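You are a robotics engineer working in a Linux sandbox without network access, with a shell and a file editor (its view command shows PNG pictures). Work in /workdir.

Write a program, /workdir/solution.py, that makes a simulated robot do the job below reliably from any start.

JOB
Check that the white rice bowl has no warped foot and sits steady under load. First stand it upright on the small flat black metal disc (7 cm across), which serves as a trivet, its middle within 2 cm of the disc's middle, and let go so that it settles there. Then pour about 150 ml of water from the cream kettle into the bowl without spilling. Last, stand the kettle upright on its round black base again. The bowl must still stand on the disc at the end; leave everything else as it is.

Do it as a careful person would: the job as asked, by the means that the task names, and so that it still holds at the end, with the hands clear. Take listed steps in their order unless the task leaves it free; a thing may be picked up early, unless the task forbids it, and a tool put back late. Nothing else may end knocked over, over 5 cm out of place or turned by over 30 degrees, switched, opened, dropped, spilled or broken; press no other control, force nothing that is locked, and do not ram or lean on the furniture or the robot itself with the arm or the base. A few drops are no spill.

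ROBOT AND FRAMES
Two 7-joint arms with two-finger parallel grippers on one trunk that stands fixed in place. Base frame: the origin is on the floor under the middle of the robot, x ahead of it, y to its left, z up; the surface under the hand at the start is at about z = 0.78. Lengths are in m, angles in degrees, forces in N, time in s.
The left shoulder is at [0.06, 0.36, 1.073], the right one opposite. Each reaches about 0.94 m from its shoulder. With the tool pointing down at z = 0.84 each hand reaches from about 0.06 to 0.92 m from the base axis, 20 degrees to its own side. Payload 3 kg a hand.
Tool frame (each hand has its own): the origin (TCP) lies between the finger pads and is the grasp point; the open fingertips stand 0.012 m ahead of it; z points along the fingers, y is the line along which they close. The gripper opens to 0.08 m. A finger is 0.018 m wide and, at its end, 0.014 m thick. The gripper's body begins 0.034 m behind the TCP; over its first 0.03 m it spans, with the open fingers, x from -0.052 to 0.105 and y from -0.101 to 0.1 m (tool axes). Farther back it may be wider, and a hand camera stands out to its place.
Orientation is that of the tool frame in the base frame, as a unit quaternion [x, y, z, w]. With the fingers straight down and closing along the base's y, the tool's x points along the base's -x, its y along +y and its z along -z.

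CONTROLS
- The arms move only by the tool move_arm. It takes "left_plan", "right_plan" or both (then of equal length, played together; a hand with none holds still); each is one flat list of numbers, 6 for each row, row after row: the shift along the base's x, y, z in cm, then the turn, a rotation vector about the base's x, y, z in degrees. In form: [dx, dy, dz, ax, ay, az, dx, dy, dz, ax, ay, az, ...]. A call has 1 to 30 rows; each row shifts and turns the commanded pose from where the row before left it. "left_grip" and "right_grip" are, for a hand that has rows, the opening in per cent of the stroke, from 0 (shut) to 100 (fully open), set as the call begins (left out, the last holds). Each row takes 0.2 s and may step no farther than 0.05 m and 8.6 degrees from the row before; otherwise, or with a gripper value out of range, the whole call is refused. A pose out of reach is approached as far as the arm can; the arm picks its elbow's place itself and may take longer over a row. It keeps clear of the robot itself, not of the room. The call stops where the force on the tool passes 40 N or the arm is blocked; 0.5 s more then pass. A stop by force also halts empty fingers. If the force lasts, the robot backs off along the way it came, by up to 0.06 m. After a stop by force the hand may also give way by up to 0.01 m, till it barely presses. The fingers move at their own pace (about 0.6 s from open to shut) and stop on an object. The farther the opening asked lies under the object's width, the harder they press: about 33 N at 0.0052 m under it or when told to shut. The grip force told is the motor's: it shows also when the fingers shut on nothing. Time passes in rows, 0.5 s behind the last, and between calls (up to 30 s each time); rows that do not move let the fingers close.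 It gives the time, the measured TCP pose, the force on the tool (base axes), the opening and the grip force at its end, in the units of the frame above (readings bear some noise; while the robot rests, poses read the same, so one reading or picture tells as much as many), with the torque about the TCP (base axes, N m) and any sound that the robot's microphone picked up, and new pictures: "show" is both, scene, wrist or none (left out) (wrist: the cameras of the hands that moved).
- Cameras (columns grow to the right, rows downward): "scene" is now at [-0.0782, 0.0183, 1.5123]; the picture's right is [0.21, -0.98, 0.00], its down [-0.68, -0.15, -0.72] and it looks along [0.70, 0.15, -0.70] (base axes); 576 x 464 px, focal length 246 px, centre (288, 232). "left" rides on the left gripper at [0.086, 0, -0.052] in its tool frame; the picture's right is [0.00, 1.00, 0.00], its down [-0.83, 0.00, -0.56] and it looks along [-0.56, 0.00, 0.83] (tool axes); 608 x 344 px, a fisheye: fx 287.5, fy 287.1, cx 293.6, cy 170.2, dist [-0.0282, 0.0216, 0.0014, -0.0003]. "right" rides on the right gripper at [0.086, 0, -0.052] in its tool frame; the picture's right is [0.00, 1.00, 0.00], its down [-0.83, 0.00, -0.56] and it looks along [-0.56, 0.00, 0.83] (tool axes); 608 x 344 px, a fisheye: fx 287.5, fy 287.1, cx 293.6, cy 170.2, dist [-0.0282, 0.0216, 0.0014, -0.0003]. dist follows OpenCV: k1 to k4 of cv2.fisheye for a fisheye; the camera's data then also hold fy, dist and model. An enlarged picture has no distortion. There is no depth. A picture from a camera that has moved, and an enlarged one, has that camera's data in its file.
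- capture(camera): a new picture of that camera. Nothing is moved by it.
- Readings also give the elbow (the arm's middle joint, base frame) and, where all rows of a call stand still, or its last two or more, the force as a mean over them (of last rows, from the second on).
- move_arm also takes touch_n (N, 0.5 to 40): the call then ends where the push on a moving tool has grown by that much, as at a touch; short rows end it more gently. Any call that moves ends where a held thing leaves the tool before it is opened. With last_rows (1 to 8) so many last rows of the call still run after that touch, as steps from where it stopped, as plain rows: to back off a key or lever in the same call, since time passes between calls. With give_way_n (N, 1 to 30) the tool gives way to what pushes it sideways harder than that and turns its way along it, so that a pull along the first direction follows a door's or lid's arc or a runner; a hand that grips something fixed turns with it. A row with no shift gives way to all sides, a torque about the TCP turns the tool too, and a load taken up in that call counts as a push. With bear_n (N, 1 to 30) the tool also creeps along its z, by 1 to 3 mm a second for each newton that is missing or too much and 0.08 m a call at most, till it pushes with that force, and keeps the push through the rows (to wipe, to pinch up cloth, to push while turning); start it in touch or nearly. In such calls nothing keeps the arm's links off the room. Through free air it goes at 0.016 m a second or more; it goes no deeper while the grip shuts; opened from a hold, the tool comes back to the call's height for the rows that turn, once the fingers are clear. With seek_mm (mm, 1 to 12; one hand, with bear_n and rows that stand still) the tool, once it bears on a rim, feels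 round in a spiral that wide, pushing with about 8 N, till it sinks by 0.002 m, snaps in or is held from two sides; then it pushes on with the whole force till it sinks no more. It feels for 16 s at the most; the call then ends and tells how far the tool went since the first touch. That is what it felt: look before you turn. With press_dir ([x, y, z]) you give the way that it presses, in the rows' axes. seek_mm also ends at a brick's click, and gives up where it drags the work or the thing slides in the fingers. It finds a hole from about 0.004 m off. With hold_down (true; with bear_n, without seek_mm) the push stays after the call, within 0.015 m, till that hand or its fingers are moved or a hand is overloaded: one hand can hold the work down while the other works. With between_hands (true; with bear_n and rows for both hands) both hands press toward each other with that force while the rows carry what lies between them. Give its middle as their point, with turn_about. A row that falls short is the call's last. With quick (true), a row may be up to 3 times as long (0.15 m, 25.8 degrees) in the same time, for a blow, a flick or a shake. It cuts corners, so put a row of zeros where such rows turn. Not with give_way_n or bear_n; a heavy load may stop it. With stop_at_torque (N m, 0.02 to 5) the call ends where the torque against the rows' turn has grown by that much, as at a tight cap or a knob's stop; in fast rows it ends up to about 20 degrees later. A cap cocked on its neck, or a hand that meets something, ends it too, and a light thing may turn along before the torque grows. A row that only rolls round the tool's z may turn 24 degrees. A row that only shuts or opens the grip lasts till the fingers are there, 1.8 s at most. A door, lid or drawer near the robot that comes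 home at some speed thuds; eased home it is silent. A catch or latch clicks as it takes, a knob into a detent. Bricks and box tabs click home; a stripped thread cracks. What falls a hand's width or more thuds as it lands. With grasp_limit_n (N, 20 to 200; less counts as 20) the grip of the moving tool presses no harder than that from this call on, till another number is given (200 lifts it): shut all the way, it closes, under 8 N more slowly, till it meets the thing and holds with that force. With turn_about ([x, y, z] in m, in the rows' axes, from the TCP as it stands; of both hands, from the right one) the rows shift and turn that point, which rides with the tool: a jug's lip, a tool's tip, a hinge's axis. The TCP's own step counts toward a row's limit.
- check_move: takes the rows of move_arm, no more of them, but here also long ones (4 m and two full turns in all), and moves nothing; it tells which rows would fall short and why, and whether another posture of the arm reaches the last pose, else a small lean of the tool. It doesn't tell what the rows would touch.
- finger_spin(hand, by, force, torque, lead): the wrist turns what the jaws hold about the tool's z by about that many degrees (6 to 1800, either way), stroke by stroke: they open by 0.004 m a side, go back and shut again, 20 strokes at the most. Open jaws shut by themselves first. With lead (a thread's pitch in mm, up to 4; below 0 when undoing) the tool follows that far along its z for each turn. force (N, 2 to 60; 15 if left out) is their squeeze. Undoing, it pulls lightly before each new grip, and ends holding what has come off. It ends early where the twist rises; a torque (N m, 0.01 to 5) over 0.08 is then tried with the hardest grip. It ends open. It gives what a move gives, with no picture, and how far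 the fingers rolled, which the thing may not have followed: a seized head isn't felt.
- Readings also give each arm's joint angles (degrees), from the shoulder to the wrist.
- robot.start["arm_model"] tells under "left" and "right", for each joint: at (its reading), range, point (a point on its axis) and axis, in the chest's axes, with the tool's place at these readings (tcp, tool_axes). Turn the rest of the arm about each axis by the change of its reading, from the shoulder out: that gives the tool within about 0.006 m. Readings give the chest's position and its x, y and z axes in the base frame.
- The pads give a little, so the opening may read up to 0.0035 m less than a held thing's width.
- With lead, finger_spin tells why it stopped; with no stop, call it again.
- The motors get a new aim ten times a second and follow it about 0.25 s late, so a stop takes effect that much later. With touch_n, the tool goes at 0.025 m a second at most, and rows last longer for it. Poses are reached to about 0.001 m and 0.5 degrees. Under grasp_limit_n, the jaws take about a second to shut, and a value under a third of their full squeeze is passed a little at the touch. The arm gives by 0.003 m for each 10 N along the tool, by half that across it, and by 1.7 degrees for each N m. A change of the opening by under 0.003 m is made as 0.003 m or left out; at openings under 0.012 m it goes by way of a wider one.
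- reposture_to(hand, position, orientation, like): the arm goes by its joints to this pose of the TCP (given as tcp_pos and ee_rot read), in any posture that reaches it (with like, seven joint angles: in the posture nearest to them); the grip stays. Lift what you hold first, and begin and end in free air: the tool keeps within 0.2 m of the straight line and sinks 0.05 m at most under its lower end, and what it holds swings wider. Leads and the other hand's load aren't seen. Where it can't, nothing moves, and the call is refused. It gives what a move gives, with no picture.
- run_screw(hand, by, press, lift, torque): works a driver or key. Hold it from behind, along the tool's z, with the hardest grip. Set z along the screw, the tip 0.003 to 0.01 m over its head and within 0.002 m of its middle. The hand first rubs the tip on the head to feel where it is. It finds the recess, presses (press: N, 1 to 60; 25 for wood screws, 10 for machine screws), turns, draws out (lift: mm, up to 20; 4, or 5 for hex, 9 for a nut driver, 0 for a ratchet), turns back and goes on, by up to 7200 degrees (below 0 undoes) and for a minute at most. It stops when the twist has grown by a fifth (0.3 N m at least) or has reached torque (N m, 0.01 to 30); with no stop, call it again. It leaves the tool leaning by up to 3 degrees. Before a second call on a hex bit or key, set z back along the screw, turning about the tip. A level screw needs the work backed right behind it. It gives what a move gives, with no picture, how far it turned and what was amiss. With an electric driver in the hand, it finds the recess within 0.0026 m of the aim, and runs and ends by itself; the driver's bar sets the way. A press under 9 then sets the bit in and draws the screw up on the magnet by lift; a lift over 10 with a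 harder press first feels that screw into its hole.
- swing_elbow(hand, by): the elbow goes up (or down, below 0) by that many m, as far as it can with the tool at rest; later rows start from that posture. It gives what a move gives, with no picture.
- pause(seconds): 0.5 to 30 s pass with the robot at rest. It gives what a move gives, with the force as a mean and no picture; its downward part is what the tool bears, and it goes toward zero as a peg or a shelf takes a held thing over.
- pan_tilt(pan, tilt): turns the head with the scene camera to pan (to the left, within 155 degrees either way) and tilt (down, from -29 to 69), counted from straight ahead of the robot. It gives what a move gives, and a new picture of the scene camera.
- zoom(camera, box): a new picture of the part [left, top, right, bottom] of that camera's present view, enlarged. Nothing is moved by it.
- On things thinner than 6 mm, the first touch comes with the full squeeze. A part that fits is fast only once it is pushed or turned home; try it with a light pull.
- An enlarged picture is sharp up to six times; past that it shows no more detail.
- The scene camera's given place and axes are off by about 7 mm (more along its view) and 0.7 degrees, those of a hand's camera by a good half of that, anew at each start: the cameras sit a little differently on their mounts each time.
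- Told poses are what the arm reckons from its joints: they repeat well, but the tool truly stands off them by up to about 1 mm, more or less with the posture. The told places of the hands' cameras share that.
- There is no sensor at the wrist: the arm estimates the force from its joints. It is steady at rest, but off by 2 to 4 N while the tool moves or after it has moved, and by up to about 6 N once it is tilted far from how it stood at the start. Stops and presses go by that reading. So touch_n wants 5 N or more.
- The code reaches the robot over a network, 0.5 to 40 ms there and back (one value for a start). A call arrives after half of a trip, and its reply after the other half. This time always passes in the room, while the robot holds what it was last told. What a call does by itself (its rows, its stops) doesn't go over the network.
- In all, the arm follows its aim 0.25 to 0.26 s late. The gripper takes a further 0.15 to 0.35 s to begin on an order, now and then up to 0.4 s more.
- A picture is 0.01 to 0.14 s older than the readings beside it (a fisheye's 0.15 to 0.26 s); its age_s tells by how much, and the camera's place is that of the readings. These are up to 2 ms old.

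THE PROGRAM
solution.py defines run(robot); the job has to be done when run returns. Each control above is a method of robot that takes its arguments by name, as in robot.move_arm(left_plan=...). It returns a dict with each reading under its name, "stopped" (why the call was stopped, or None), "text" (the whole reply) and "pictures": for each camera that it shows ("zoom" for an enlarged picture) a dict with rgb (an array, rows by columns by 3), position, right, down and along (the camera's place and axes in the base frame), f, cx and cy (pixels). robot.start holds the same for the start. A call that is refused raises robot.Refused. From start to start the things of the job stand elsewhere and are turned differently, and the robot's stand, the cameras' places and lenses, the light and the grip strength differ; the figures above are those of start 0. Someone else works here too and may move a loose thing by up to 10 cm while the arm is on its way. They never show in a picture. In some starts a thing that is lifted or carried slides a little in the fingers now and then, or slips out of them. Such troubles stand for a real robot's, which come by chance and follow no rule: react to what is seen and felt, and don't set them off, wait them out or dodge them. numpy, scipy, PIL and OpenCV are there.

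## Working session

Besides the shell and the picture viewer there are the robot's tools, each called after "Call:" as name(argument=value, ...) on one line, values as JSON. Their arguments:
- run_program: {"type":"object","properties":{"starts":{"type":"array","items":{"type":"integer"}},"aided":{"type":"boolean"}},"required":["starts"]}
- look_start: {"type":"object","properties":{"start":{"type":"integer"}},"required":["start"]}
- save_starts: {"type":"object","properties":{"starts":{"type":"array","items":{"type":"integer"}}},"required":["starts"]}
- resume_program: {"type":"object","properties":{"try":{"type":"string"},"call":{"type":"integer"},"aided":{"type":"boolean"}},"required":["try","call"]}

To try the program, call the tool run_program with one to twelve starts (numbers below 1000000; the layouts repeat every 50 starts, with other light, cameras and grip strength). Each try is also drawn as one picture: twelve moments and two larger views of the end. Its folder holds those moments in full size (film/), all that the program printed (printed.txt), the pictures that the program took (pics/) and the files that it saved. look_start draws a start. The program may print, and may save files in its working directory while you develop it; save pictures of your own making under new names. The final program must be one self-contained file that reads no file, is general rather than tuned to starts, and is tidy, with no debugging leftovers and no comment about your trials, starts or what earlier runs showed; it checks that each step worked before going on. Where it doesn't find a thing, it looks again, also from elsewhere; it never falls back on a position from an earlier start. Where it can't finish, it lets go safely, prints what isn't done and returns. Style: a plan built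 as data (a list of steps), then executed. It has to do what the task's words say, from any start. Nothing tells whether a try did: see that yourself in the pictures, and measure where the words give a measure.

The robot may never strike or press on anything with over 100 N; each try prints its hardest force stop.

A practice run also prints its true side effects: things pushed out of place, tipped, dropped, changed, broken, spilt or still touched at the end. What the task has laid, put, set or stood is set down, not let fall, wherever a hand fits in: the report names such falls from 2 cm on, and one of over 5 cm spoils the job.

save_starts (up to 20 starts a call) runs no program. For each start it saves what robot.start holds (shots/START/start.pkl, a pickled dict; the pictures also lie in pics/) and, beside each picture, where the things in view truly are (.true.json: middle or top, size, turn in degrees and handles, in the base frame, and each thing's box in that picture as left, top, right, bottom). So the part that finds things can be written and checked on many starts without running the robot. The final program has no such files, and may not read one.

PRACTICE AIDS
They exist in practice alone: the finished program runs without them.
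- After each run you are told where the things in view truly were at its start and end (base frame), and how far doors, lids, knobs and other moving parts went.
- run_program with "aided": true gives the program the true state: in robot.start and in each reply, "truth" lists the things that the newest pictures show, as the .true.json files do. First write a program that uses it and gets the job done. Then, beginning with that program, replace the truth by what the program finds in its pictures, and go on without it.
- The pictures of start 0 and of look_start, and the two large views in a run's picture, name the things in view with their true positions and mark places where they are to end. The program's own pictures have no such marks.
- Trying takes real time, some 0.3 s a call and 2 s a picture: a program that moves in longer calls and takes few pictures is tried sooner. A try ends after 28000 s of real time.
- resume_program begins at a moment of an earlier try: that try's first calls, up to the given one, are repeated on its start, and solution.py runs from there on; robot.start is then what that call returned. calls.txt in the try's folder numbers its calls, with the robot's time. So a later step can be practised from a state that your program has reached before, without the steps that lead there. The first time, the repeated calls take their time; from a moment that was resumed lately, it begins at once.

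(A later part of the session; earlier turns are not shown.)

View /tmp/m.png

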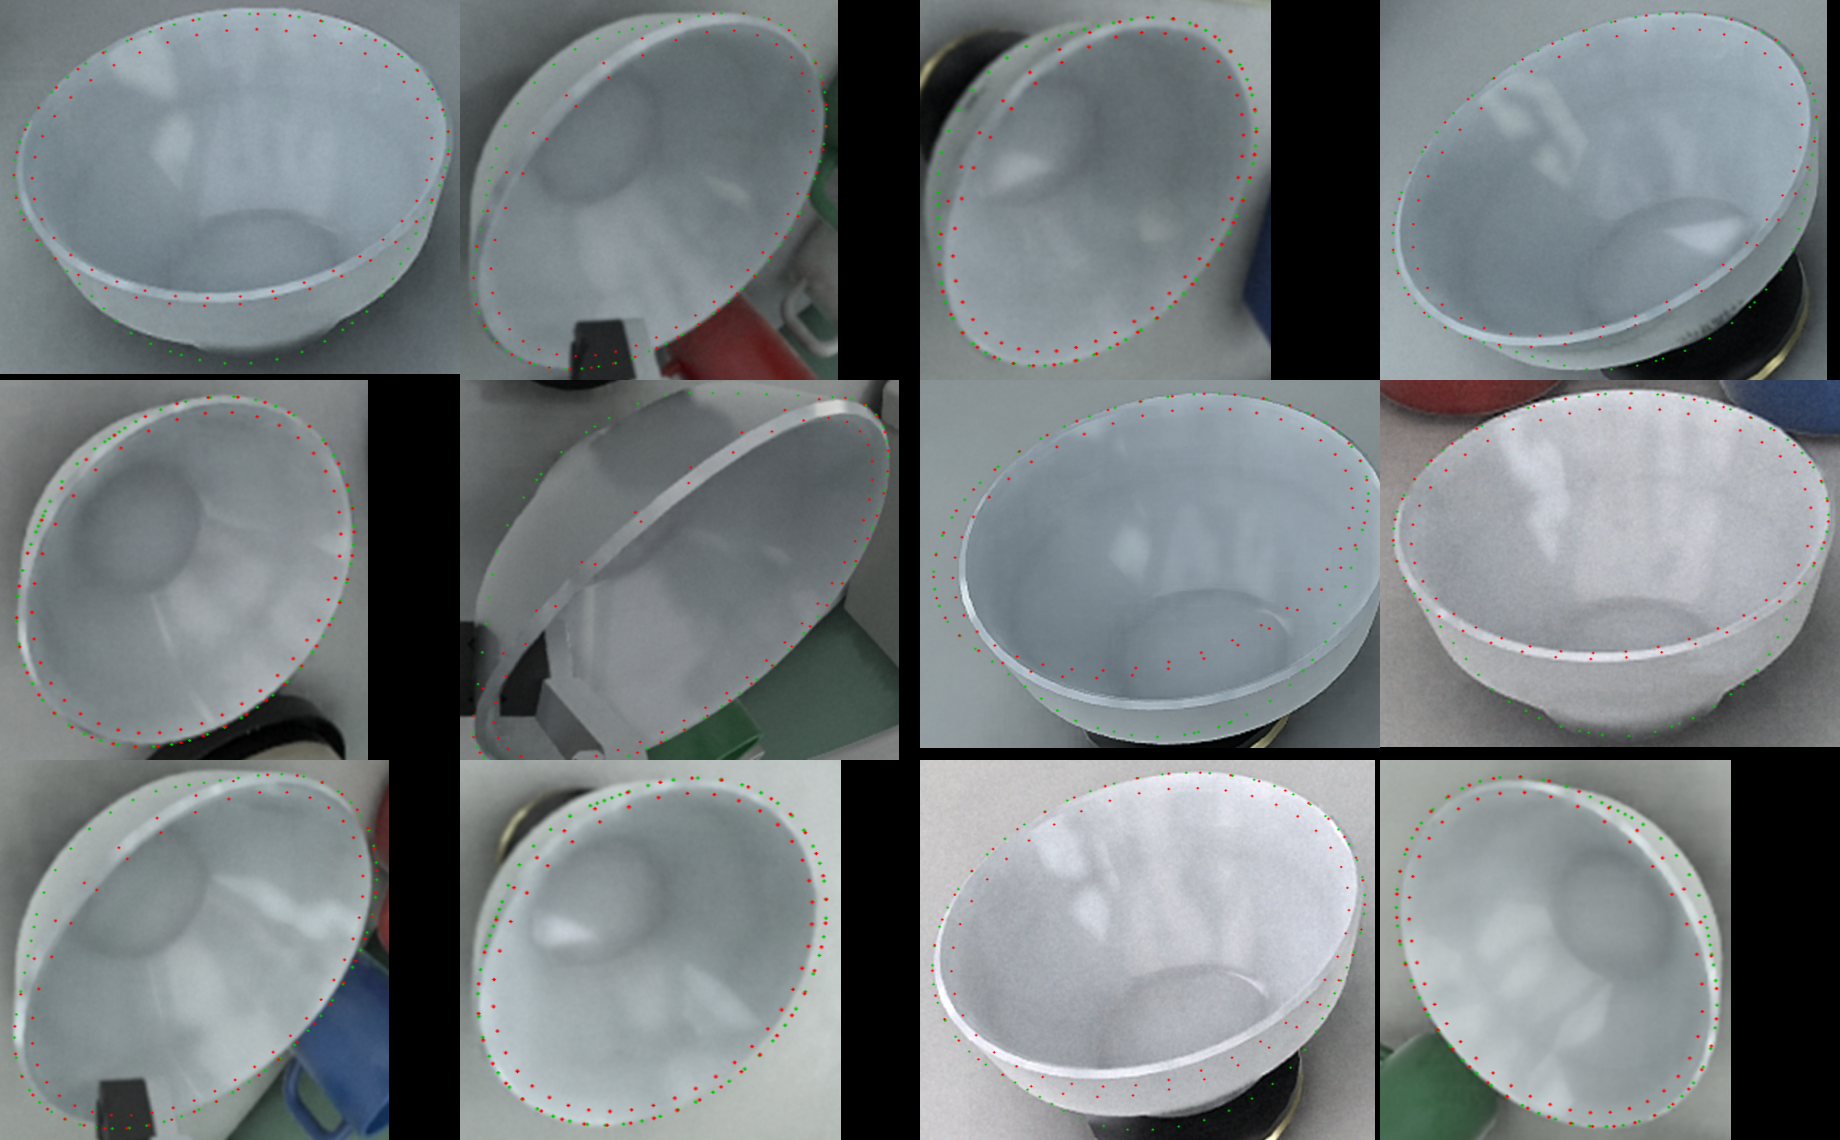

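```bash
cd /workdir; wc -l src/*.py; cat src/a_geometry.py src/b_arm.py src/c_camera.py
```

```text
  136 src/a_geometry.py
  171 src/b_arm.py
  100 src/c_camera.py
  175 src/d_things.py
   73 src/e_rig.py
   97 src/f_routes.py
  345 src/g_job.py
 1097 total
"""Stand the rice bowl on the trivet, pour 150 ml of water into it, put the kettle back.

Lengths are in m and angles in degrees, in the base frame unless a tool frame is named.
A pose is a pair (position, rotation matrix); most helpers also take stacks of them.
"""
from types import SimpleNamespace

import cv2
import numpy as np
from scipy.ndimage import distance_transform_edt, map_coordinates
from scipy.spatial.transform import Rotation

TABLE = 0.78
UP = np.array([0.0, 0.0, 1.0])
HANDS = ("left", "right")
SIDE = {"left": 1, "right": -1}

BOWL_RADIUS, BOWL_HEIGHT = 0.065, 0.063
PINCH_RADIUS, PINCH_HEIGHT, PINCH_DIP = 0.0585, 0.049, 73
DISC_RADIUS, DISC_HEIGHT = 0.035, 0.0165
SEAT = TABLE + 0.016                            # height of the kettle's foot on its base
KNOB_OUT, KNOB_HEIGHT = 0.013, 0.224            # from the middle of the kettle's foot
HOOK_OUT, HOOK_HEIGHT = 0.102, 0.105
LIP = np.array([0.0775, 0.0, 0.184])
BAR, BAR_IN_HAND = np.array([-0.125, 0.0, 0.113]), np.array([0.009, 0.0, -0.019])
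WEDGED, SWUNG = 9.5, -4                         # how the hooked kettle leans in the hand
LAST_DIP = 96


class Trouble(Exception):
    """A step cannot be finished."""


# ---------------------------------------------------------------- geometry

def heading(angle):
    a = np.radians(angle)
    return np.stack([np.cos(a), np.sin(a), np.zeros_like(a)], -1)


def bearing(v):
    return np.degrees(np.arctan2(v[..., 1], v[..., 0]))


def wrap(angle):
    return (angle + 180) % 360 - 180


def spin(axis, angle):
    a = np.radians(angle)
    i, j = (axis + 1) % 3, (axis + 2) % 3
    R = np.zeros(np.shape(a) + (3, 3))
    R[..., axis, axis] = 1
    R[..., i, i] = R[..., j, j] = np.cos(a)
    R[..., j, i], R[..., i, j] = np.sin(a), -np.sin(a)
    return R


def tool_axes(yaw, dip, roll=0):
    """Fingers toward yaw and dip below level; at roll 0 the camera is on top."""
    level = np.array([[0.0, 0.0, 1.0], [0.0, -1.0, 0.0], [1.0, 0.0, 0.0]])
    return spin(2, yaw) @ spin(1, dip) @ level @ spin(2, roll)


def at_height(place, z):
    return np.array([place[0], place[1], z])


def raised(pose, by):
    return pose[0] + by * UP, pose[1]


def backed(pose, by):
    return pose[0] - by * pose[1][..., 2], pose[1]


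def apart(a, b):
    return np.hypot(a[0] - b[0], a[1] - b[1])


def tilt(R):
    return np.degrees(np.arccos(min(R[2, 2], 1)))


def unit(v):
    return v / np.linalg.norm(v, axis=-1, keepdims=True)


def swing(a, b):
    """The least rotation that takes the direction a to the direction b, if they are near."""
    return Rotation.from_rotvec(np.cross(unit(a), unit(b))).as_matrix()


def vectors(*parts):
    return np.stack(np.broadcast_arrays(*parts), -1)


def ring(radius, z, count):
    return radius * heading(np.arange(count) * 360 / count) + z * UP


def home_pose(hand):
    """High up at the arm's own side, out of the head's view of the counter."""
    return np.array([0.32, 0.52 * SIDE[hand], 1.28]), tool_axes(0, 90, 180)


def pinch_pose(foot, yaw, roll):
    """Fingers astride the wall of a bowl, on the side opposite yaw."""
    return foot + PINCH_HEIGHT * UP - PINCH_RADIUS * heading(yaw), tool_axes(yaw, PINCH_DIP, roll)


def knob_pose(foot, spout, yaw, dip):
    """Fingers round the lid's knob of a kettle whose spout points that way."""
    return foot + KNOB_HEIGHT * UP + KNOB_OUT * heading(spout), tool_axes(yaw, dip, 180)


def hook_pose(foot, spout):
    """Level fingers that shut round the handle, with its bar caught behind the pads."""
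    return foot + HOOK_HEIGHT * UP - HOOK_OUT * heading(spout), tool_axes(spout, 0)


def hooked_kettle(lean, slide=0.0, swivel=0.0, roll=0.0):
    """The pose of the hooked kettle in the tool frame."""
    R = tool_axes(0, -lean, roll).swapaxes(-1, -2) @ spin(2, swivel)
    return BAR_IN_HAND - R @ BAR - R[..., 2] * np.asarray(slide)[..., None], R


def pour_pose(bowl, yaw, dip):
    """The lip a little short of the bowl's middle, as low as the kettle's foot allows.
    The kettle swings over in the hand as its weight passes under the handle."""
    R = tool_axes(yaw, dip)
    foot, axes = hooked_kettle(np.interp(dip, [57, 71], [WEDGED, SWUNG]))
    z = TABLE + np.interp(dip, [35, 55, 72, 82], [0.22, 0.15, 0.135, 0.118])
    return at_height(bowl, z) - 0.02 * heading(yaw) - R @ (foot + axes @ LIP), R


# ---------------------------------------------------------------- arm model and route planning

def rods(*parts):
    """Balls (centres, radii) along rods given as (one end, other end, radius, count)."""
    centres = [a + (b - a) * s for a, b, _, n in parts for s in np.linspace(0, 1, n)]
    return np.stack(centres, -2), np.array([r for _, _, r, n in parts for _ in range(n)])


def tool_rods(*parts):
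    return rods(*[(np.array(a), np.array(b), r, n) for a, b, r, n in parts])


GRIPPER = (((0, 0, -0.215), (0, 0, -0.11), 0.05, 3), ((-0.05, 0, -0.125), (0.05, 0, -0.125), 0.04, 2),
           ((0, -0.075, -0.066), (0, 0.075, -0.066), 0.034, 5), ((0.09, 0, -0.06), (0.09, 0, -0.06), 0.028, 1))
PALM = tool_rods(*GRIPPER)
OPEN_HAND = tool_rods(*GRIPPER, ((0, -0.04, -0.005), (0, 0.04, -0.005), 0.018, 2))


def kettle_in_hand(lean):
    p, R = hooked_kettle(lean)
    parts = [((0, 0, 0.075), (0, 0, 0.135), 0.07, 2), ((-0.06, 0.1, 0.02), (0.013, 0, 0.21), 0.02, 2),
             *zip(ring(0.065, 0.015, 6), ring(0.048, 0.185, 6), [0.02] * 6, [2] * 6)]
    return tool_rods(*GRIPPER, *[(p + R @ a, p + R @ b, r, n) for a, b, r, n in parts])


def bowl_in_hand(roll):
    p, R = pinch_pose(np.zeros(3), 0, roll)
    return tool_rods(*GRIPPER, *[((c - p) @ R, (c - p) @ R, 0.02, 1) for c in ring(0.047, 0.055, 8)])


class Arm:
    """Kinematics of one arm, for many postures (rad) at once."""

    def __init__(self, start, hand):
        model = start["arm_model"][hand]
        chest, origin = np.array(start["chest axes"]).T, np.array(start["chest position"])
        axes = np.array(model["axis"]) @ chest.T
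        self.hand = hand
        self.zero = np.radians(model["at"])
        self.low, self.high = np.radians(model["range"]).T
        self.low[[3, 5]] = np.radians([24, -5])     # short of a straight elbow and a straight wrist
        self.points = np.array(model["point"]) @ chest.T + origin
        self.axes = axes / np.linalg.norm(axes, axis=1, keepdims=True)
        self.tcp = np.array(model["tcp"]) @ chest.T + origin
        self.tool = Rotation.from_matrix(chest @ np.array(model["tool_axes"]).T).as_matrix()

    def forward(self, q):
        """The tool's pose, and a point and the direction of each joint's axis."""
        R, shift = np.eye(3), np.zeros(q.shape[:-1] + (3,))
        points, axes = [], []
        for i, (point, axis) in enumerate(zip(self.points, self.axes)):
            points.append(R @ point + shift)
            K, turn = np.cross(np.eye(3), axis), (q[..., i] - self.zero[i])[..., None, None]
            R = R @ (np.eye(3) + np.sin(turn) * K + (1 - np.cos(turn)) * (K @ K))
            shift = points[-1] - R @ point
            axes.append(R @ axis)
        return R @ self.tcp + shift, R @ self.tool, np.stack(points, -2), np.stack(axes, -2)

    def toward(self, q, p, R):
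        """One least-motion step toward the pose, and how far off the tool was before it."""
        tcp, tool, points, axes = self.forward(q)
        error = np.concatenate([p - tcp, 0.3 * Rotation.from_matrix(R @ tool.swapaxes(1, 2)).as_rotvec()], 1)
        J = np.concatenate([np.cross(axes, tcp[:, None] - points), 0.3 * axes], 2)
        step = (J @ np.linalg.solve(J.swapaxes(1, 2) @ J + 2e-5 * np.eye(6), error[..., None]))[..., 0]
        step *= np.minimum(1, 0.4 / (np.abs(step).max(1, keepdims=True) + 1e-9))
        return np.clip(q + step, self.low, self.high), np.linalg.norm(error, axis=1)

    def glide(self, q, pose):
        """The postures along a straight move to the pose, and the worst miss on the way."""
        p0, R0 = self.forward(q)[:2]
        turn = Rotation.from_matrix(pose[1] @ R0.swapaxes(1, 2)).as_rotvec()
        length = np.maximum(np.linalg.norm(pose[0] - p0, axis=1) / 0.07, np.linalg.norm(turn, axis=1) / 0.25)
        steps = int(np.quantile(length, 0.8)) + 1
        track, miss = [q], np.zeros(len(q))
        for s in np.arange(1, steps + 1) / steps:
            p, R = p0 + s * (pose[0] - p0), Rotation.from_rotvec(s * turn).as_matrix() @ R0
            for _ in range(3):
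                q, error = self.toward(q, p, R)
            track.append(q)
            miss = np.maximum(miss, error)
        return np.array(track), miss

    def balls(self, q, shape=OPEN_HAND):
        """Balls that cover the arm from the elbow on, then the given shape in its tool frame."""
        tcp, tool, points, axes = self.forward(q)
        elbow, hinge, wrist = points[..., 3, :], axes[..., 3, :], points[..., 5, :]
        fore = axes[..., 4, :] * np.sign(((wrist - elbow) * axes[..., 4, :]).sum(-1, keepdims=True))
        bulge = -SIDE[self.hand] * axes[..., 5, :]
        centres, radii = rods((points[..., 2, :], elbow, 0.075, 1),
                              (elbow - 0.05 * hinge, elbow + 0.05 * hinge, 0.075, 2),
                              (wrist - 0.36 * fore, wrist - 0.18 * fore, 0.065, 3),
                              (wrist - 0.18 * fore + 0.05 * bulge, wrist + 0.075 * bulge, 0.055, 4),
                              (wrist, wrist, 0.06, 1))
        held = tcp[..., None, :] + shape[0] @ tool.swapaxes(-1, -2)
        return np.concatenate([centres, held], -2), np.concatenate([radii, shape[1]])


def prism(beside, top):
    """Distance function of an upright body, from that of its outline on the counter."""
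    def distance(points):
        out, over = beside(points[..., 0], points[..., 1]), points[..., 2] - top
        return np.where((out > 0) & (over > 0), np.hypot(out, over), np.maximum(out, over))
    return distance


def post(place, radius, top):
    return prism(lambda x, y: np.hypot(x - place[0], y - place[1]) - radius, top)


def block(low, high):
    """Distance function of a box."""
    def distance(points):
        out = np.maximum(np.array(low) - points, points - np.array(high))
        return np.linalg.norm(np.maximum(out, 0), axis=-1) + np.minimum(out.max(-1), 0)
    return distance


def cluster(balls):
    """Distance function of a set of balls."""
    centres, radii = balls[0].reshape(-1, 3), np.resize(balls[1], balls[0].size // 3)

    def distance(points):
        squares = (points ** 2).sum(-1)[..., None] + (centres ** 2).sum(-1) - 2 * points @ centres.T
        return (np.sqrt(np.maximum(squares, 0)) - radii).min(-1)
    return distance


COUNTER = block((0.24, -2, 0), (2, 2, TABLE - 0.01))
KEEP_OUT = [block((0.98, -2, 0), (2, 2, 3)),                  # the wall behind the counter
            block((0.6, 0.49, 0), (2, 2, TABLE + 0.28)),      # the corner with the microwave
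            post((-0.15, 0.0), 0.1, 2.0)]                     # the robot's own neck


class Trial:
    """Many variants of one arm's route, simulated side by side. Margins are in m."""

    def __init__(self, arm, q, count):
        self.arm, self.q = arm, np.tile(q, (count, 1))
        self.margin, self.cost = np.ones(count), np.zeros(count)

    def through(self, poses, shape, obstacles):
        arm = self.arm
        for pose in poses:
            track, miss = arm.glide(self.q, pose)
            centres, radii = arm.balls(track[1:], shape)
            gaps = [(distance(centres) - radii).min((0, 2)) for distance in obstacles]
            own = post(arm.points[1], 0.08, arm.points[1][2] + 0.09)(centres[:, :, 8:]) - radii[8:]
            room = np.minimum(track[1:] - arm.low, arm.high - track[1:]).min((0, 2))
            jumps = np.abs(np.diff(track, axis=0))
            margins = np.array(gaps + [own.min((0, 2)), room / 7, (0.6 - jumps.max((0, 2))) / 4, 0.06 - 20 * miss])
            self.margin = np.minimum(self.margin, margins.min(0))
            self.cost += (np.maximum(1 - margins / 0.05, 0) ** 3).sum(0) + 0.004 * np.linalg.norm(jumps, axis=2).sum(0)
            self.q = track[-1]


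def search(rate, bounds, count, rounds, guess=None):
    """The parameters within the bounds that rate best, and their rating (differential evolution)."""
    random = np.random.default_rng(0)
    low, high = np.array(bounds, float).T
    x = random.uniform(low, high, (3 * count, len(low)))
    if guess is not None:
        x[0] = guess
    scores = rate(*x.T)
    for k in range(rounds):
        elite = np.argsort(-scores)[:count // 6]
        a, b, c = x[random.choice(elite, (3, count))]
        new = np.clip(a + 0.6 * (b - c) + random.normal(0, 0.04 * 0.75 ** k, a.shape) * (high - low), low, high)
        x, scores = np.vstack([x[elite], new]), np.concatenate([scores[elite], rate(*new.T)])
    return x[scores.argmax()], scores.max()


# ---------------------------------------------------------------- pictures and outline fitting

class Picture:
    """A picture whose layers are read at points in space."""

    def __init__(self, data, shift=0, turn=np.eye(3)):
        self.data = data
        self.eye = np.array(data["position"]) + shift
        self.axes = np.array([data["right"], data["down"], data["along"]]) @ turn.T
        rgb = cv2.GaussianBlur(np.asarray(data["rgb"], np.float32), (0, 0), 0.6)
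        grey, logs = rgb.mean(2), np.log(cv2.GaussianBlur(rgb, (0, 0), 0.8) + 20)
        self.layers = {"bright": grey / np.percentile(grey, 80), "red": logs[..., 0],
                       "warm": logs[..., 0] - logs[..., 2], "green": logs[..., 1] - logs[..., ::2].mean(2)}

    def project(self, points):
        data = self.data
        x, y, z = np.moveaxis((points - self.eye) @ self.axes.T, -1, 0)
        if data.get("model") == "fisheye":
            out = np.hypot(x, y) + 1e-9
            angle = np.arctan2(out, z)
            scale = angle * np.polyval([*data["dist"][::-1], 1], angle ** 2) / out
        else:
            scale = 1 / np.maximum(z, 1e-3)
        return data["cx"] + data["f"] * x * scale, data["cy"] + data.get("fy", data["f"]) * y * scale

    def read(self, layer, points):
        """The layer's value at each point; NaN outside the picture."""
        u, v = self.project(points)
        return map_coordinates(self.layers[layer], [v, u], order=1, cval=np.nan)

    def box(self, centre, radius):
        """The part of the picture that holds a ball."""
        u, v = self.project(centre)
        half = radius * self.data["f"] / ((centre - self.eye) @ self.axes[2])
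        height, width = self.layers["bright"].shape
        box = np.clip([u - 1.25 * half, v - half, u + 1.25 * half, v + half], 0, [width, height] * 2)
        return [int(edge) for edge in box]


def polyline(corners, count):
    """Evenly spaced points along a line through the corners, and its direction at them."""
    corners = np.array(corners, float)
    run = np.concatenate([[0], np.cumsum(np.linalg.norm(np.diff(corners, axis=0), axis=1))])
    at = (np.arange(count) + 0.5) / count * run[-1]
    before, after = (np.stack([np.interp(at + d, run, c) for c in corners.T], 1) for d in (-5e-4, 5e-4))
    return (before + after) / 2, after - before


def edge(corners, count, eye, inside):
    """Points along a line, and the normals that lead away from the inside as the eye sees it."""
    points, tangents = polyline(corners, count)
    normals = unit(np.cross(tangents, points - eye))
    return points, normals * np.sign((normals * (points - inside)).sum(1, keepdims=True))


def circle(radius, z, eye, count):
    return edge(ring(radius, z, 60)[np.arange(61) % 60], count, eye, z * UP)


def silhouette(profile, eye, count):
    """The outline of a convex round body, given as (radius, height) pairs."""
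    points = np.concatenate([ring(r, z, 60) for r, z in profile])
    view = unit(points.mean(0) - eye)
    across = np.linalg.svd(view[None])[2][1:]
    flat = (points - eye) @ across.T / ((points - eye) @ view)[:, None]
    hull = cv2.convexHull(np.float32(1000 * flat), returnPoints=False)[:, 0]
    return edge(points[np.append(hull, hull[0])], count, eye, points.mean(0))


def where(outline, keep):
    chosen = keep(outline[0])
    return outline[0][chosen], outline[1][chosen]


def fit(picture, model, pose, spans, widths=(0.005, 0.002, 0.0007)):
    """Lays a model on a picture, from coarse to fine. model(eye) lists (outline, layer, step of the
    layer along the normals); pose(*offsets) places it, for offsets within the spans. Returns the
    best pose and how well it matches, up to 1."""
    spans = np.array(spans, float)
    best, reach, free = 0 * spans, spans, np.count_nonzero(spans)
    for width in widths:
        p, R = pose(*best)
        eye = (picture.eye - p) @ R
        edges = model(eye)
        pixel = np.linalg.norm(eye) / picture.data["f"]

        def match(*offsets):
            p, R = pose(*offsets)
            votes = []
            for (points, normals), layer, step in edges:
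                sides = points + np.multiply.outer([[1], [-1]], max(width, 1.3 * pixel))[..., None] * normals
                high, low = (picture.read(layer, p[..., None, :] + side @ R.swapaxes(-1, -2)) for side in sides)
                votes.append(np.tanh((high - low) / step))
            votes = np.concatenate(votes, 1)
            return np.nansum(votes, 1) / np.maximum(np.isfinite(votes).sum(1), 0.6 * votes.shape[1])

        bounds = np.stack([np.maximum(best - reach, -spans), np.minimum(best + reach, spans)], 1)
        best, quality = search(match, bounds, 50 * free, 3 * free + 4, best)
        reach = reach / 2
    return (*pose(*best), quality)
```

```bash
cd /workdir; cat src/d_things.py src/e_rig.py
```

```text
# ---------------------------------------------------------------- how the things look
# Each model is given about the middle of the thing's foot, the kettle's with its spout along x.

BOWL_PROFILE = [(0.028, 0.0), (0.045, 0.017), (0.054, 0.031), (0.0605, 0.046), (0.0652, 0.062)]
POOL = np.array([(0.024, 0.052, 5), (0.0348, 0.043, 26), (0.0466, 0.031, 90), (0.0514, 0.0255, 132),
                 (0.0546, 0.0196, 185), (0.0585, 0.01, 280)]).T     # radius, depth under the rim, ml
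HANDLE = [(-0.068, 0, 0.178), (-0.1, 0, 0.181), (-0.113, 0, 0.173), (-0.121, 0, 0.162),
          (-0.126, 0, 0.065), (-0.117, 0, 0.0515), (-0.105, 0, 0.044), (-0.084, 0, 0.04)]
SWITCH = np.array([(0.107, -0.013, 0.022), (0.1255, -0.013, 0.021), (0.1255, 0.013, 0.021),
                   (0.107, 0.013, 0.022)]) @ spin(2, 120).T


def pads_model(eye):
    """The dark pads of the open fingers, in the tool frame."""
    corners = np.array([(0.009, 0.0405, 0.0089), (0.009, 0.0495, 0.0089), (0.009, 0.0495, -0.0056),
                        (0.009, 0.0396, -0.0146), (0.009, 0.0346, -0.0146)])
    return [(edge(corners * (1, side, 1), 30, eye, (0.009, 0.04 * side, -0.005)), "bright", 0.4) for side in (1, -1)]


def bowl_model(eye):
    """Bluer than the counter, with a bright band for a rim."""
    return [(silhouette(BOWL_PROFILE, eye, 60), "warm", 0.04), (circle(0.0652, 0.062, eye, 40), "bright", -0.08),
            (circle(0.0615, 0.061, eye, 40), "bright", 0.08)]


def disc_model(eye):
    return [(silhouette([(0.034, 0.007), (0.0347, 0.0127), (0.004, DISC_HEIGHT)], eye, 50), "bright", 0.5)]


def base_model(eye):
    """The front of the base, which a kettle on it does not hide."""
    outline = silhouette([(0.0885, -0.014), (0.0885, 0.005)], eye, 70)
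    return [(where(outline, lambda p: p @ unit(eye * (1, 1, 0)) > -0.02), "bright", 0.5)]


def kettle_model(eye):
    """Both sides of the handle, the flanks, the lid, the black band round the foot and the switch."""
    bar, along = polyline(HANDLE, 36)
    across = unit(np.cross(along, bar - eye))
    body = silhouette([(0.08, 0.02), (0.061, 0.19)], eye, 70)
    return [((bar + 0.011 * across, across), "bright", 0.3), ((bar - 0.011 * across, -across), "bright", 0.3),
            (where(body, lambda p: abs(p[:, 2] - 0.105) < 0.078), "warm", -0.1),
            (silhouette([(0.0595, 0.1978), (0.045, 0.2035), (0.02, 0.208)], eye, 50), "bright", 0.3),
            (where(circle(0.08, 0.02, eye, 60), lambda p: p @ unit(eye * (1, 1, 0)) > 0.04), "bright", -0.4),
            (edge(SWITCH, 12, eye, SWITCH.mean(0)), "bright", 0.3)]


def mount_error(picture, tool):
    """How far a hand camera sits from its told place (tool frame), by where it sees its own fingers."""
    p, R = tool
    seen, _, quality = fit(picture, pads_model, lambda *shift: (p - vectors(*shift) @ R.T, R), [0.012] * 3)
    return (p - seen) @ R if quality > 0.4 else np.zeros(3)


# Each thing's model, the least match that counts, and the height of the middle of what is seen of it.
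LOOKS = {"bowl": (bowl_model, 0.27, 0.055), "disc": (disc_model, 0.38, 0.01),
         "base": (base_model, 0.35, 0.0), "kettle": (kettle_model, 0.3, 0.11)}


def best_match(name, picture, place, reach, depth=0, tip=0, yaw=0, turn=0):
    """The pose of a thing within reach of the place, and how well it matches. It may also be nearer
    or farther by depth, tipped by tip, and turned from yaw by turn."""
    model, _, height = LOOKS[name]
    view = unit(place + height * UP - picture.eye)

    def pose(dx, dy, along, about_x, about_y, by):
        R = spin(0, about_x) @ spin(1, about_y) @ spin(2, yaw + by)
        return place + vectors(dx, dy, height) + np.multiply.outer(along, view) - height * R[..., 2], R
    return fit(picture, model, pose, [reach, reach, depth, tip, tip, turn])


def accepted(name, match, visible=1.0):
    p, R, quality = match
    if quality < visible * LOOKS[name][1]:
        raise Trouble(f"the {name} is not where it should be")
    return p, R


def locate(name, picture, place, reach, visible=1.0, **freedom):
    return accepted(name, best_match(name, picture, place, reach, **freedom), visible)


def held_bowl(picture, tool, roll):
    """The pose of the bowl in the hand whose camera took the picture. It may have swung or slid."""
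    wall, axes = pinch_pose(np.zeros(3), 0, roll)

    def pose(swung, leaning, dy, dz):
        R = tool[1] @ spin(1, swung) @ spin(0, leaning) @ axes.T
        return tool[0] + vectors(0.0, dy, dz) @ tool[1].T - R @ wall, R
    return accepted("bowl", fit(picture, bowl_model, pose, [25, 6, 0.002, 0.01], (0.002, 0.001, 0.0007)))


def held_kettle(picture, tool):
    """The pose of the kettle that hangs in the hand whose camera took the picture."""
    def pose(lean, slide, swivel, roll, dy, dz):
        p, R = hooked_kettle(WEDGED + lean, slide, swivel, roll)
        return tool[0] + (p + vectors(0.0, dy, dz)) @ tool[1].T, tool[1] @ R
    return accepted("kettle", fit(picture, kettle_model, pose, [18, 0.04, 12, 8, 0.004, 0.006]))


def water_in(picture, bowl):
    """The ml in a bowl at that pose, by the width of the bluer pool in it."""
    axis = bowl[1][:, 2]
    rim = bowl[0] + BOWL_HEIGHT * axis
    warm, red = (picture.read(layer, rim + ring(0.057, 0, 90)) for layer in ("warm", "red"))
    covered = (picture.layers["warm"] > np.nanpercentile(warm, 25) + 0.1) | (
        picture.layers["red"] < np.nanpercentile(red, 60) - 0.7)
    picture.layers["pool"] = np.where(cv2.dilate(np.uint8(covered), np.ones((7, 7))), np.nan,
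                                      cv2.GaussianBlur(picture.layers["warm"], (0, 0), 1.2))

    def votes(radius, dx, dy, width):
        centre = rim + 0.035 * (axis - UP) + vectors(dx, dy, 0.0) - np.interp(radius, *POOL[:2])[:, None] * axis
        outer, inner = (centre[:, None] + ring(1, 0, 90) * (radius + d)[:, None, None] for d in (width, -width))
        rays = picture.eye - outer
        through = outer + rays * ((rim - outer) @ axis / (rays @ axis))[..., None]
        step = np.tanh((picture.read("pool", outer) - picture.read("pool", inner)) / 0.04)
        return np.where(np.linalg.norm(through - rim, axis=-1) < 0.06, step, np.nan)

    def match(*pool):
        both = np.concatenate([votes(*pool, width) for width in (0.001, 0.0025)], 1)
        return np.nansum(both, 1) / np.maximum(np.isfinite(both).sum(1), 60)

    if np.isfinite(votes(np.array([0.052]), 0.0, 0.0, 0.001)).mean() < 0.2:
        raise Trouble("the inside of the bowl is hidden")
    best, quality = search(match, [POOL[0, [0, -1]], (-0.004, 0.004), (-0.004, 0.004)], 150, 10)
    return np.interp(best[0], POOL[0], POOL[2]) if quality > 0.35 else 0.0


# Where, seen along x, a thing shows (1) or does not show (-1) a kind of colour.
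SIGNS = {
    "bowl": [("pale", 1, ring(0.048, 0.058, 10)), ("pale", 1, ring(0.02, 0.05, 4)), ("pale", -1, ring(0.088, 0.05, 14))],
    "disc": [("dark", 1, ring(0.02, 0.014, 8)), ("dark", -1, ring(0.052, 0.008, 14))],
    "kettle": [("cream", 1, np.concatenate([ring(0.03, z, 4) for z in (0.04, 0.08, 0.12)])),
               ("cream", -1, np.array([(0, y, z) for y in (-0.095, 0.095) for z in (0.06, 0.14)])),
               ("dark", 1, ring(0.085, 0.015, 12)[4:9]), ("dark", 1, ring(0.03, 0.215, 5))],
    "urn": [("dark", 1, ring(0.11, 0.02, 18)[6:13]), ("dark", 1, ring(0.11, 0.07, 18)[6:13]),
            ("dark", -1, ring(0.15, 0.0, 18)[6:13]), ("dark", -1, ring(0.11, 0.14, 18)[7:12])]}


class Overview:
    """A picture of the whole counter, sorted by colour against the counter's own."""
    CORNER, CELL = np.array([0.26, -0.7, TABLE]), 0.008

    def __init__(self, picture):
        self.picture = picture
        self.grid = self.CORNER + self.CELL * vectors(*np.indices((90, 190)), 0)
        counter = {name: np.nanmedian(picture.read(name, self.grid[10:60, 50:140])) for name in picture.layers}
        bright = picture.layers["bright"] / counter["bright"]
        warm, green = (picture.layers[name] - counter[name] for name in ("warm", "green"))
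        cream = (bright > 0.55) & (abs(warm - 0.27) < 0.17) & (abs(green) < 0.1)
        kinds = {"dark": bright < 0.45, "cream": cream,
                 "pale": (bright > 0.7) & (abs(warm + 0.11) < 0.088) & (abs(green) < 0.04),
                 "plain": (abs(bright - 1) < 0.25) & (np.hypot(warm, green) < 0.06),
                 "coloured": (np.hypot(warm, 1.5 * green) > 0.25) & ~cream}
        picture.layers.update({name: np.float32(mask) for name, mask in kinds.items()})

    def candidates(self, name, count=3):
        """The places on the counter that look most like the thing's foot, best first."""
        places = self.grid[:, :165].reshape(-1, 3)
        facing = spin(2, bearing(places - self.picture.eye)).swapaxes(1, 2)
        score = sum(sign * np.nan_to_num(self.picture.read(kind, places[:, None] + points @ facing)).mean(1)
                    for kind, sign, points in SIGNS[name])
        for _ in range(count):
            best = places[score.argmax()]
            near = np.linalg.norm(places - best, axis=1) < 0.06
            yield places[near & (score > score.max() - 0.1)].mean(0)
            score[near] = -9

    def clutter(self):
        """Distance function of the coloured things of about a mug's height."""
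        taken = np.all([self.picture.read("coloured", self.grid + z * UP) > 0.5 for z in (0.02, 0.06)], 0)
        on_counter = np.maximum.accumulate(self.picture.read("plain", self.grid) > 0.9)
        free = distance_transform_edt(~(taken & on_counter)) * self.CELL
        cells = lambda x, y: [(x - self.CORNER[0]) / self.CELL, (y - self.CORNER[1]) / self.CELL]
        return prism(lambda x, y: map_coordinates(free, cells(x, y), order=1, mode="nearest"), TABLE + 0.1)
# ---------------------------------------------------------------- the robot

class Rig:
    """The robot and its latest readings."""

    def __init__(self, robot):
        self.robot, self.readings = robot, robot.start
        self.arms = {hand: Arm(robot.start, hand) for hand in HANDS}
        self.mounts = {hand: mount_error(Picture(robot.start["pictures"][hand]), self.pose(hand)) for hand in HANDS}
        self.head, self.head_error = None, np.eye(3)

    def pose(self, hand):
        turn = Rotation.from_quat(self.readings[hand + "_ee_rot"])
        return np.array(self.readings[hand + "_tcp_pos"]), turn.as_matrix()

    def posture(self, hand):
        return np.radians(self.readings[hand + "_joint angles"])

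    def opening(self, hand):
        return self.readings[hand + "_opening"]

    def play(self, hand, rows, grip=None, **options):
        """Plays rows. Tells whether a touch ended them; any other stop is trouble."""
        if grip is not None:
            options[hand + "_grip"] = grip
        for first in range(0, len(rows), 30):
            plan = {hand + "_plan": np.ravel(rows[first:first + 30]).tolist()}
            self.readings = self.robot.move_arm(**plan, **options)
            stopped = self.readings["stopped"]
            if stopped and "as was asked" in stopped:
                return True
            if stopped:
                raise Trouble(f"the {hand} arm stopped: {stopped}")
        return False

    def move(self, hand, *poses, step=0.03, turn=6, start=None, **options):
        """Goes straight from pose to pose, by at most step and turn a row. Tells whether a touch ended it."""
        rows = []
        for (p0, R0), (p, R) in zip((start or self.pose(hand),) + poses, poses):
            rotation = Rotation.from_matrix(R @ R0.T).as_rotvec(degrees=True)
            count = int(max(np.linalg.norm(p - p0) / step, np.linalg.norm(rotation) / turn)) + 1
            rows += [np.concatenate([100 * (p - p0), rotation]) / count] * count
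        touched = self.play(hand, rows, **options)
        if not touched and np.linalg.norm(self.pose(hand)[0] - poses[-1][0]) > 0.02:
            raise Trouble(f"the {hand} hand fell short of its aim")
        return touched

    def grip(self, hand, percent, **options):
        self.play(hand, np.zeros((9, 6)), grip=percent, **options)
        return self.opening(hand)

    def rest(self, seconds):
        self.readings = self.robot.pause(seconds=seconds)

    def look(self, hand):
        self.rest(0.5)
        return Picture(self.robot.capture(camera=hand)["pictures"][hand], self.pose(hand)[1] @ self.mounts[hand])

    def turn_head(self, pan, tilt):
        self.readings = self.robot.pan_tilt(pan=pan, tilt=tilt)
        self.head = Picture(self.readings["pictures"]["scene"], turn=self.head_error)

    def zoom(self, centre, radius):
        """An enlarged head picture of a ball in space."""
        reply = self.robot.zoom(camera="scene", box=self.head.box(centre, radius))
        return Picture(reply["pictures"]["zoom"], turn=self.head_error)

    def true_head(self, seen, place):
        """Corrects the head camera's axes by where it saw a thing whose place a hand has measured."""
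        self.head_error = swing(seen - self.head.eye, place - self.head.eye) @ self.head_error
        self.head = Picture(self.head.data, turn=self.head_error)
```

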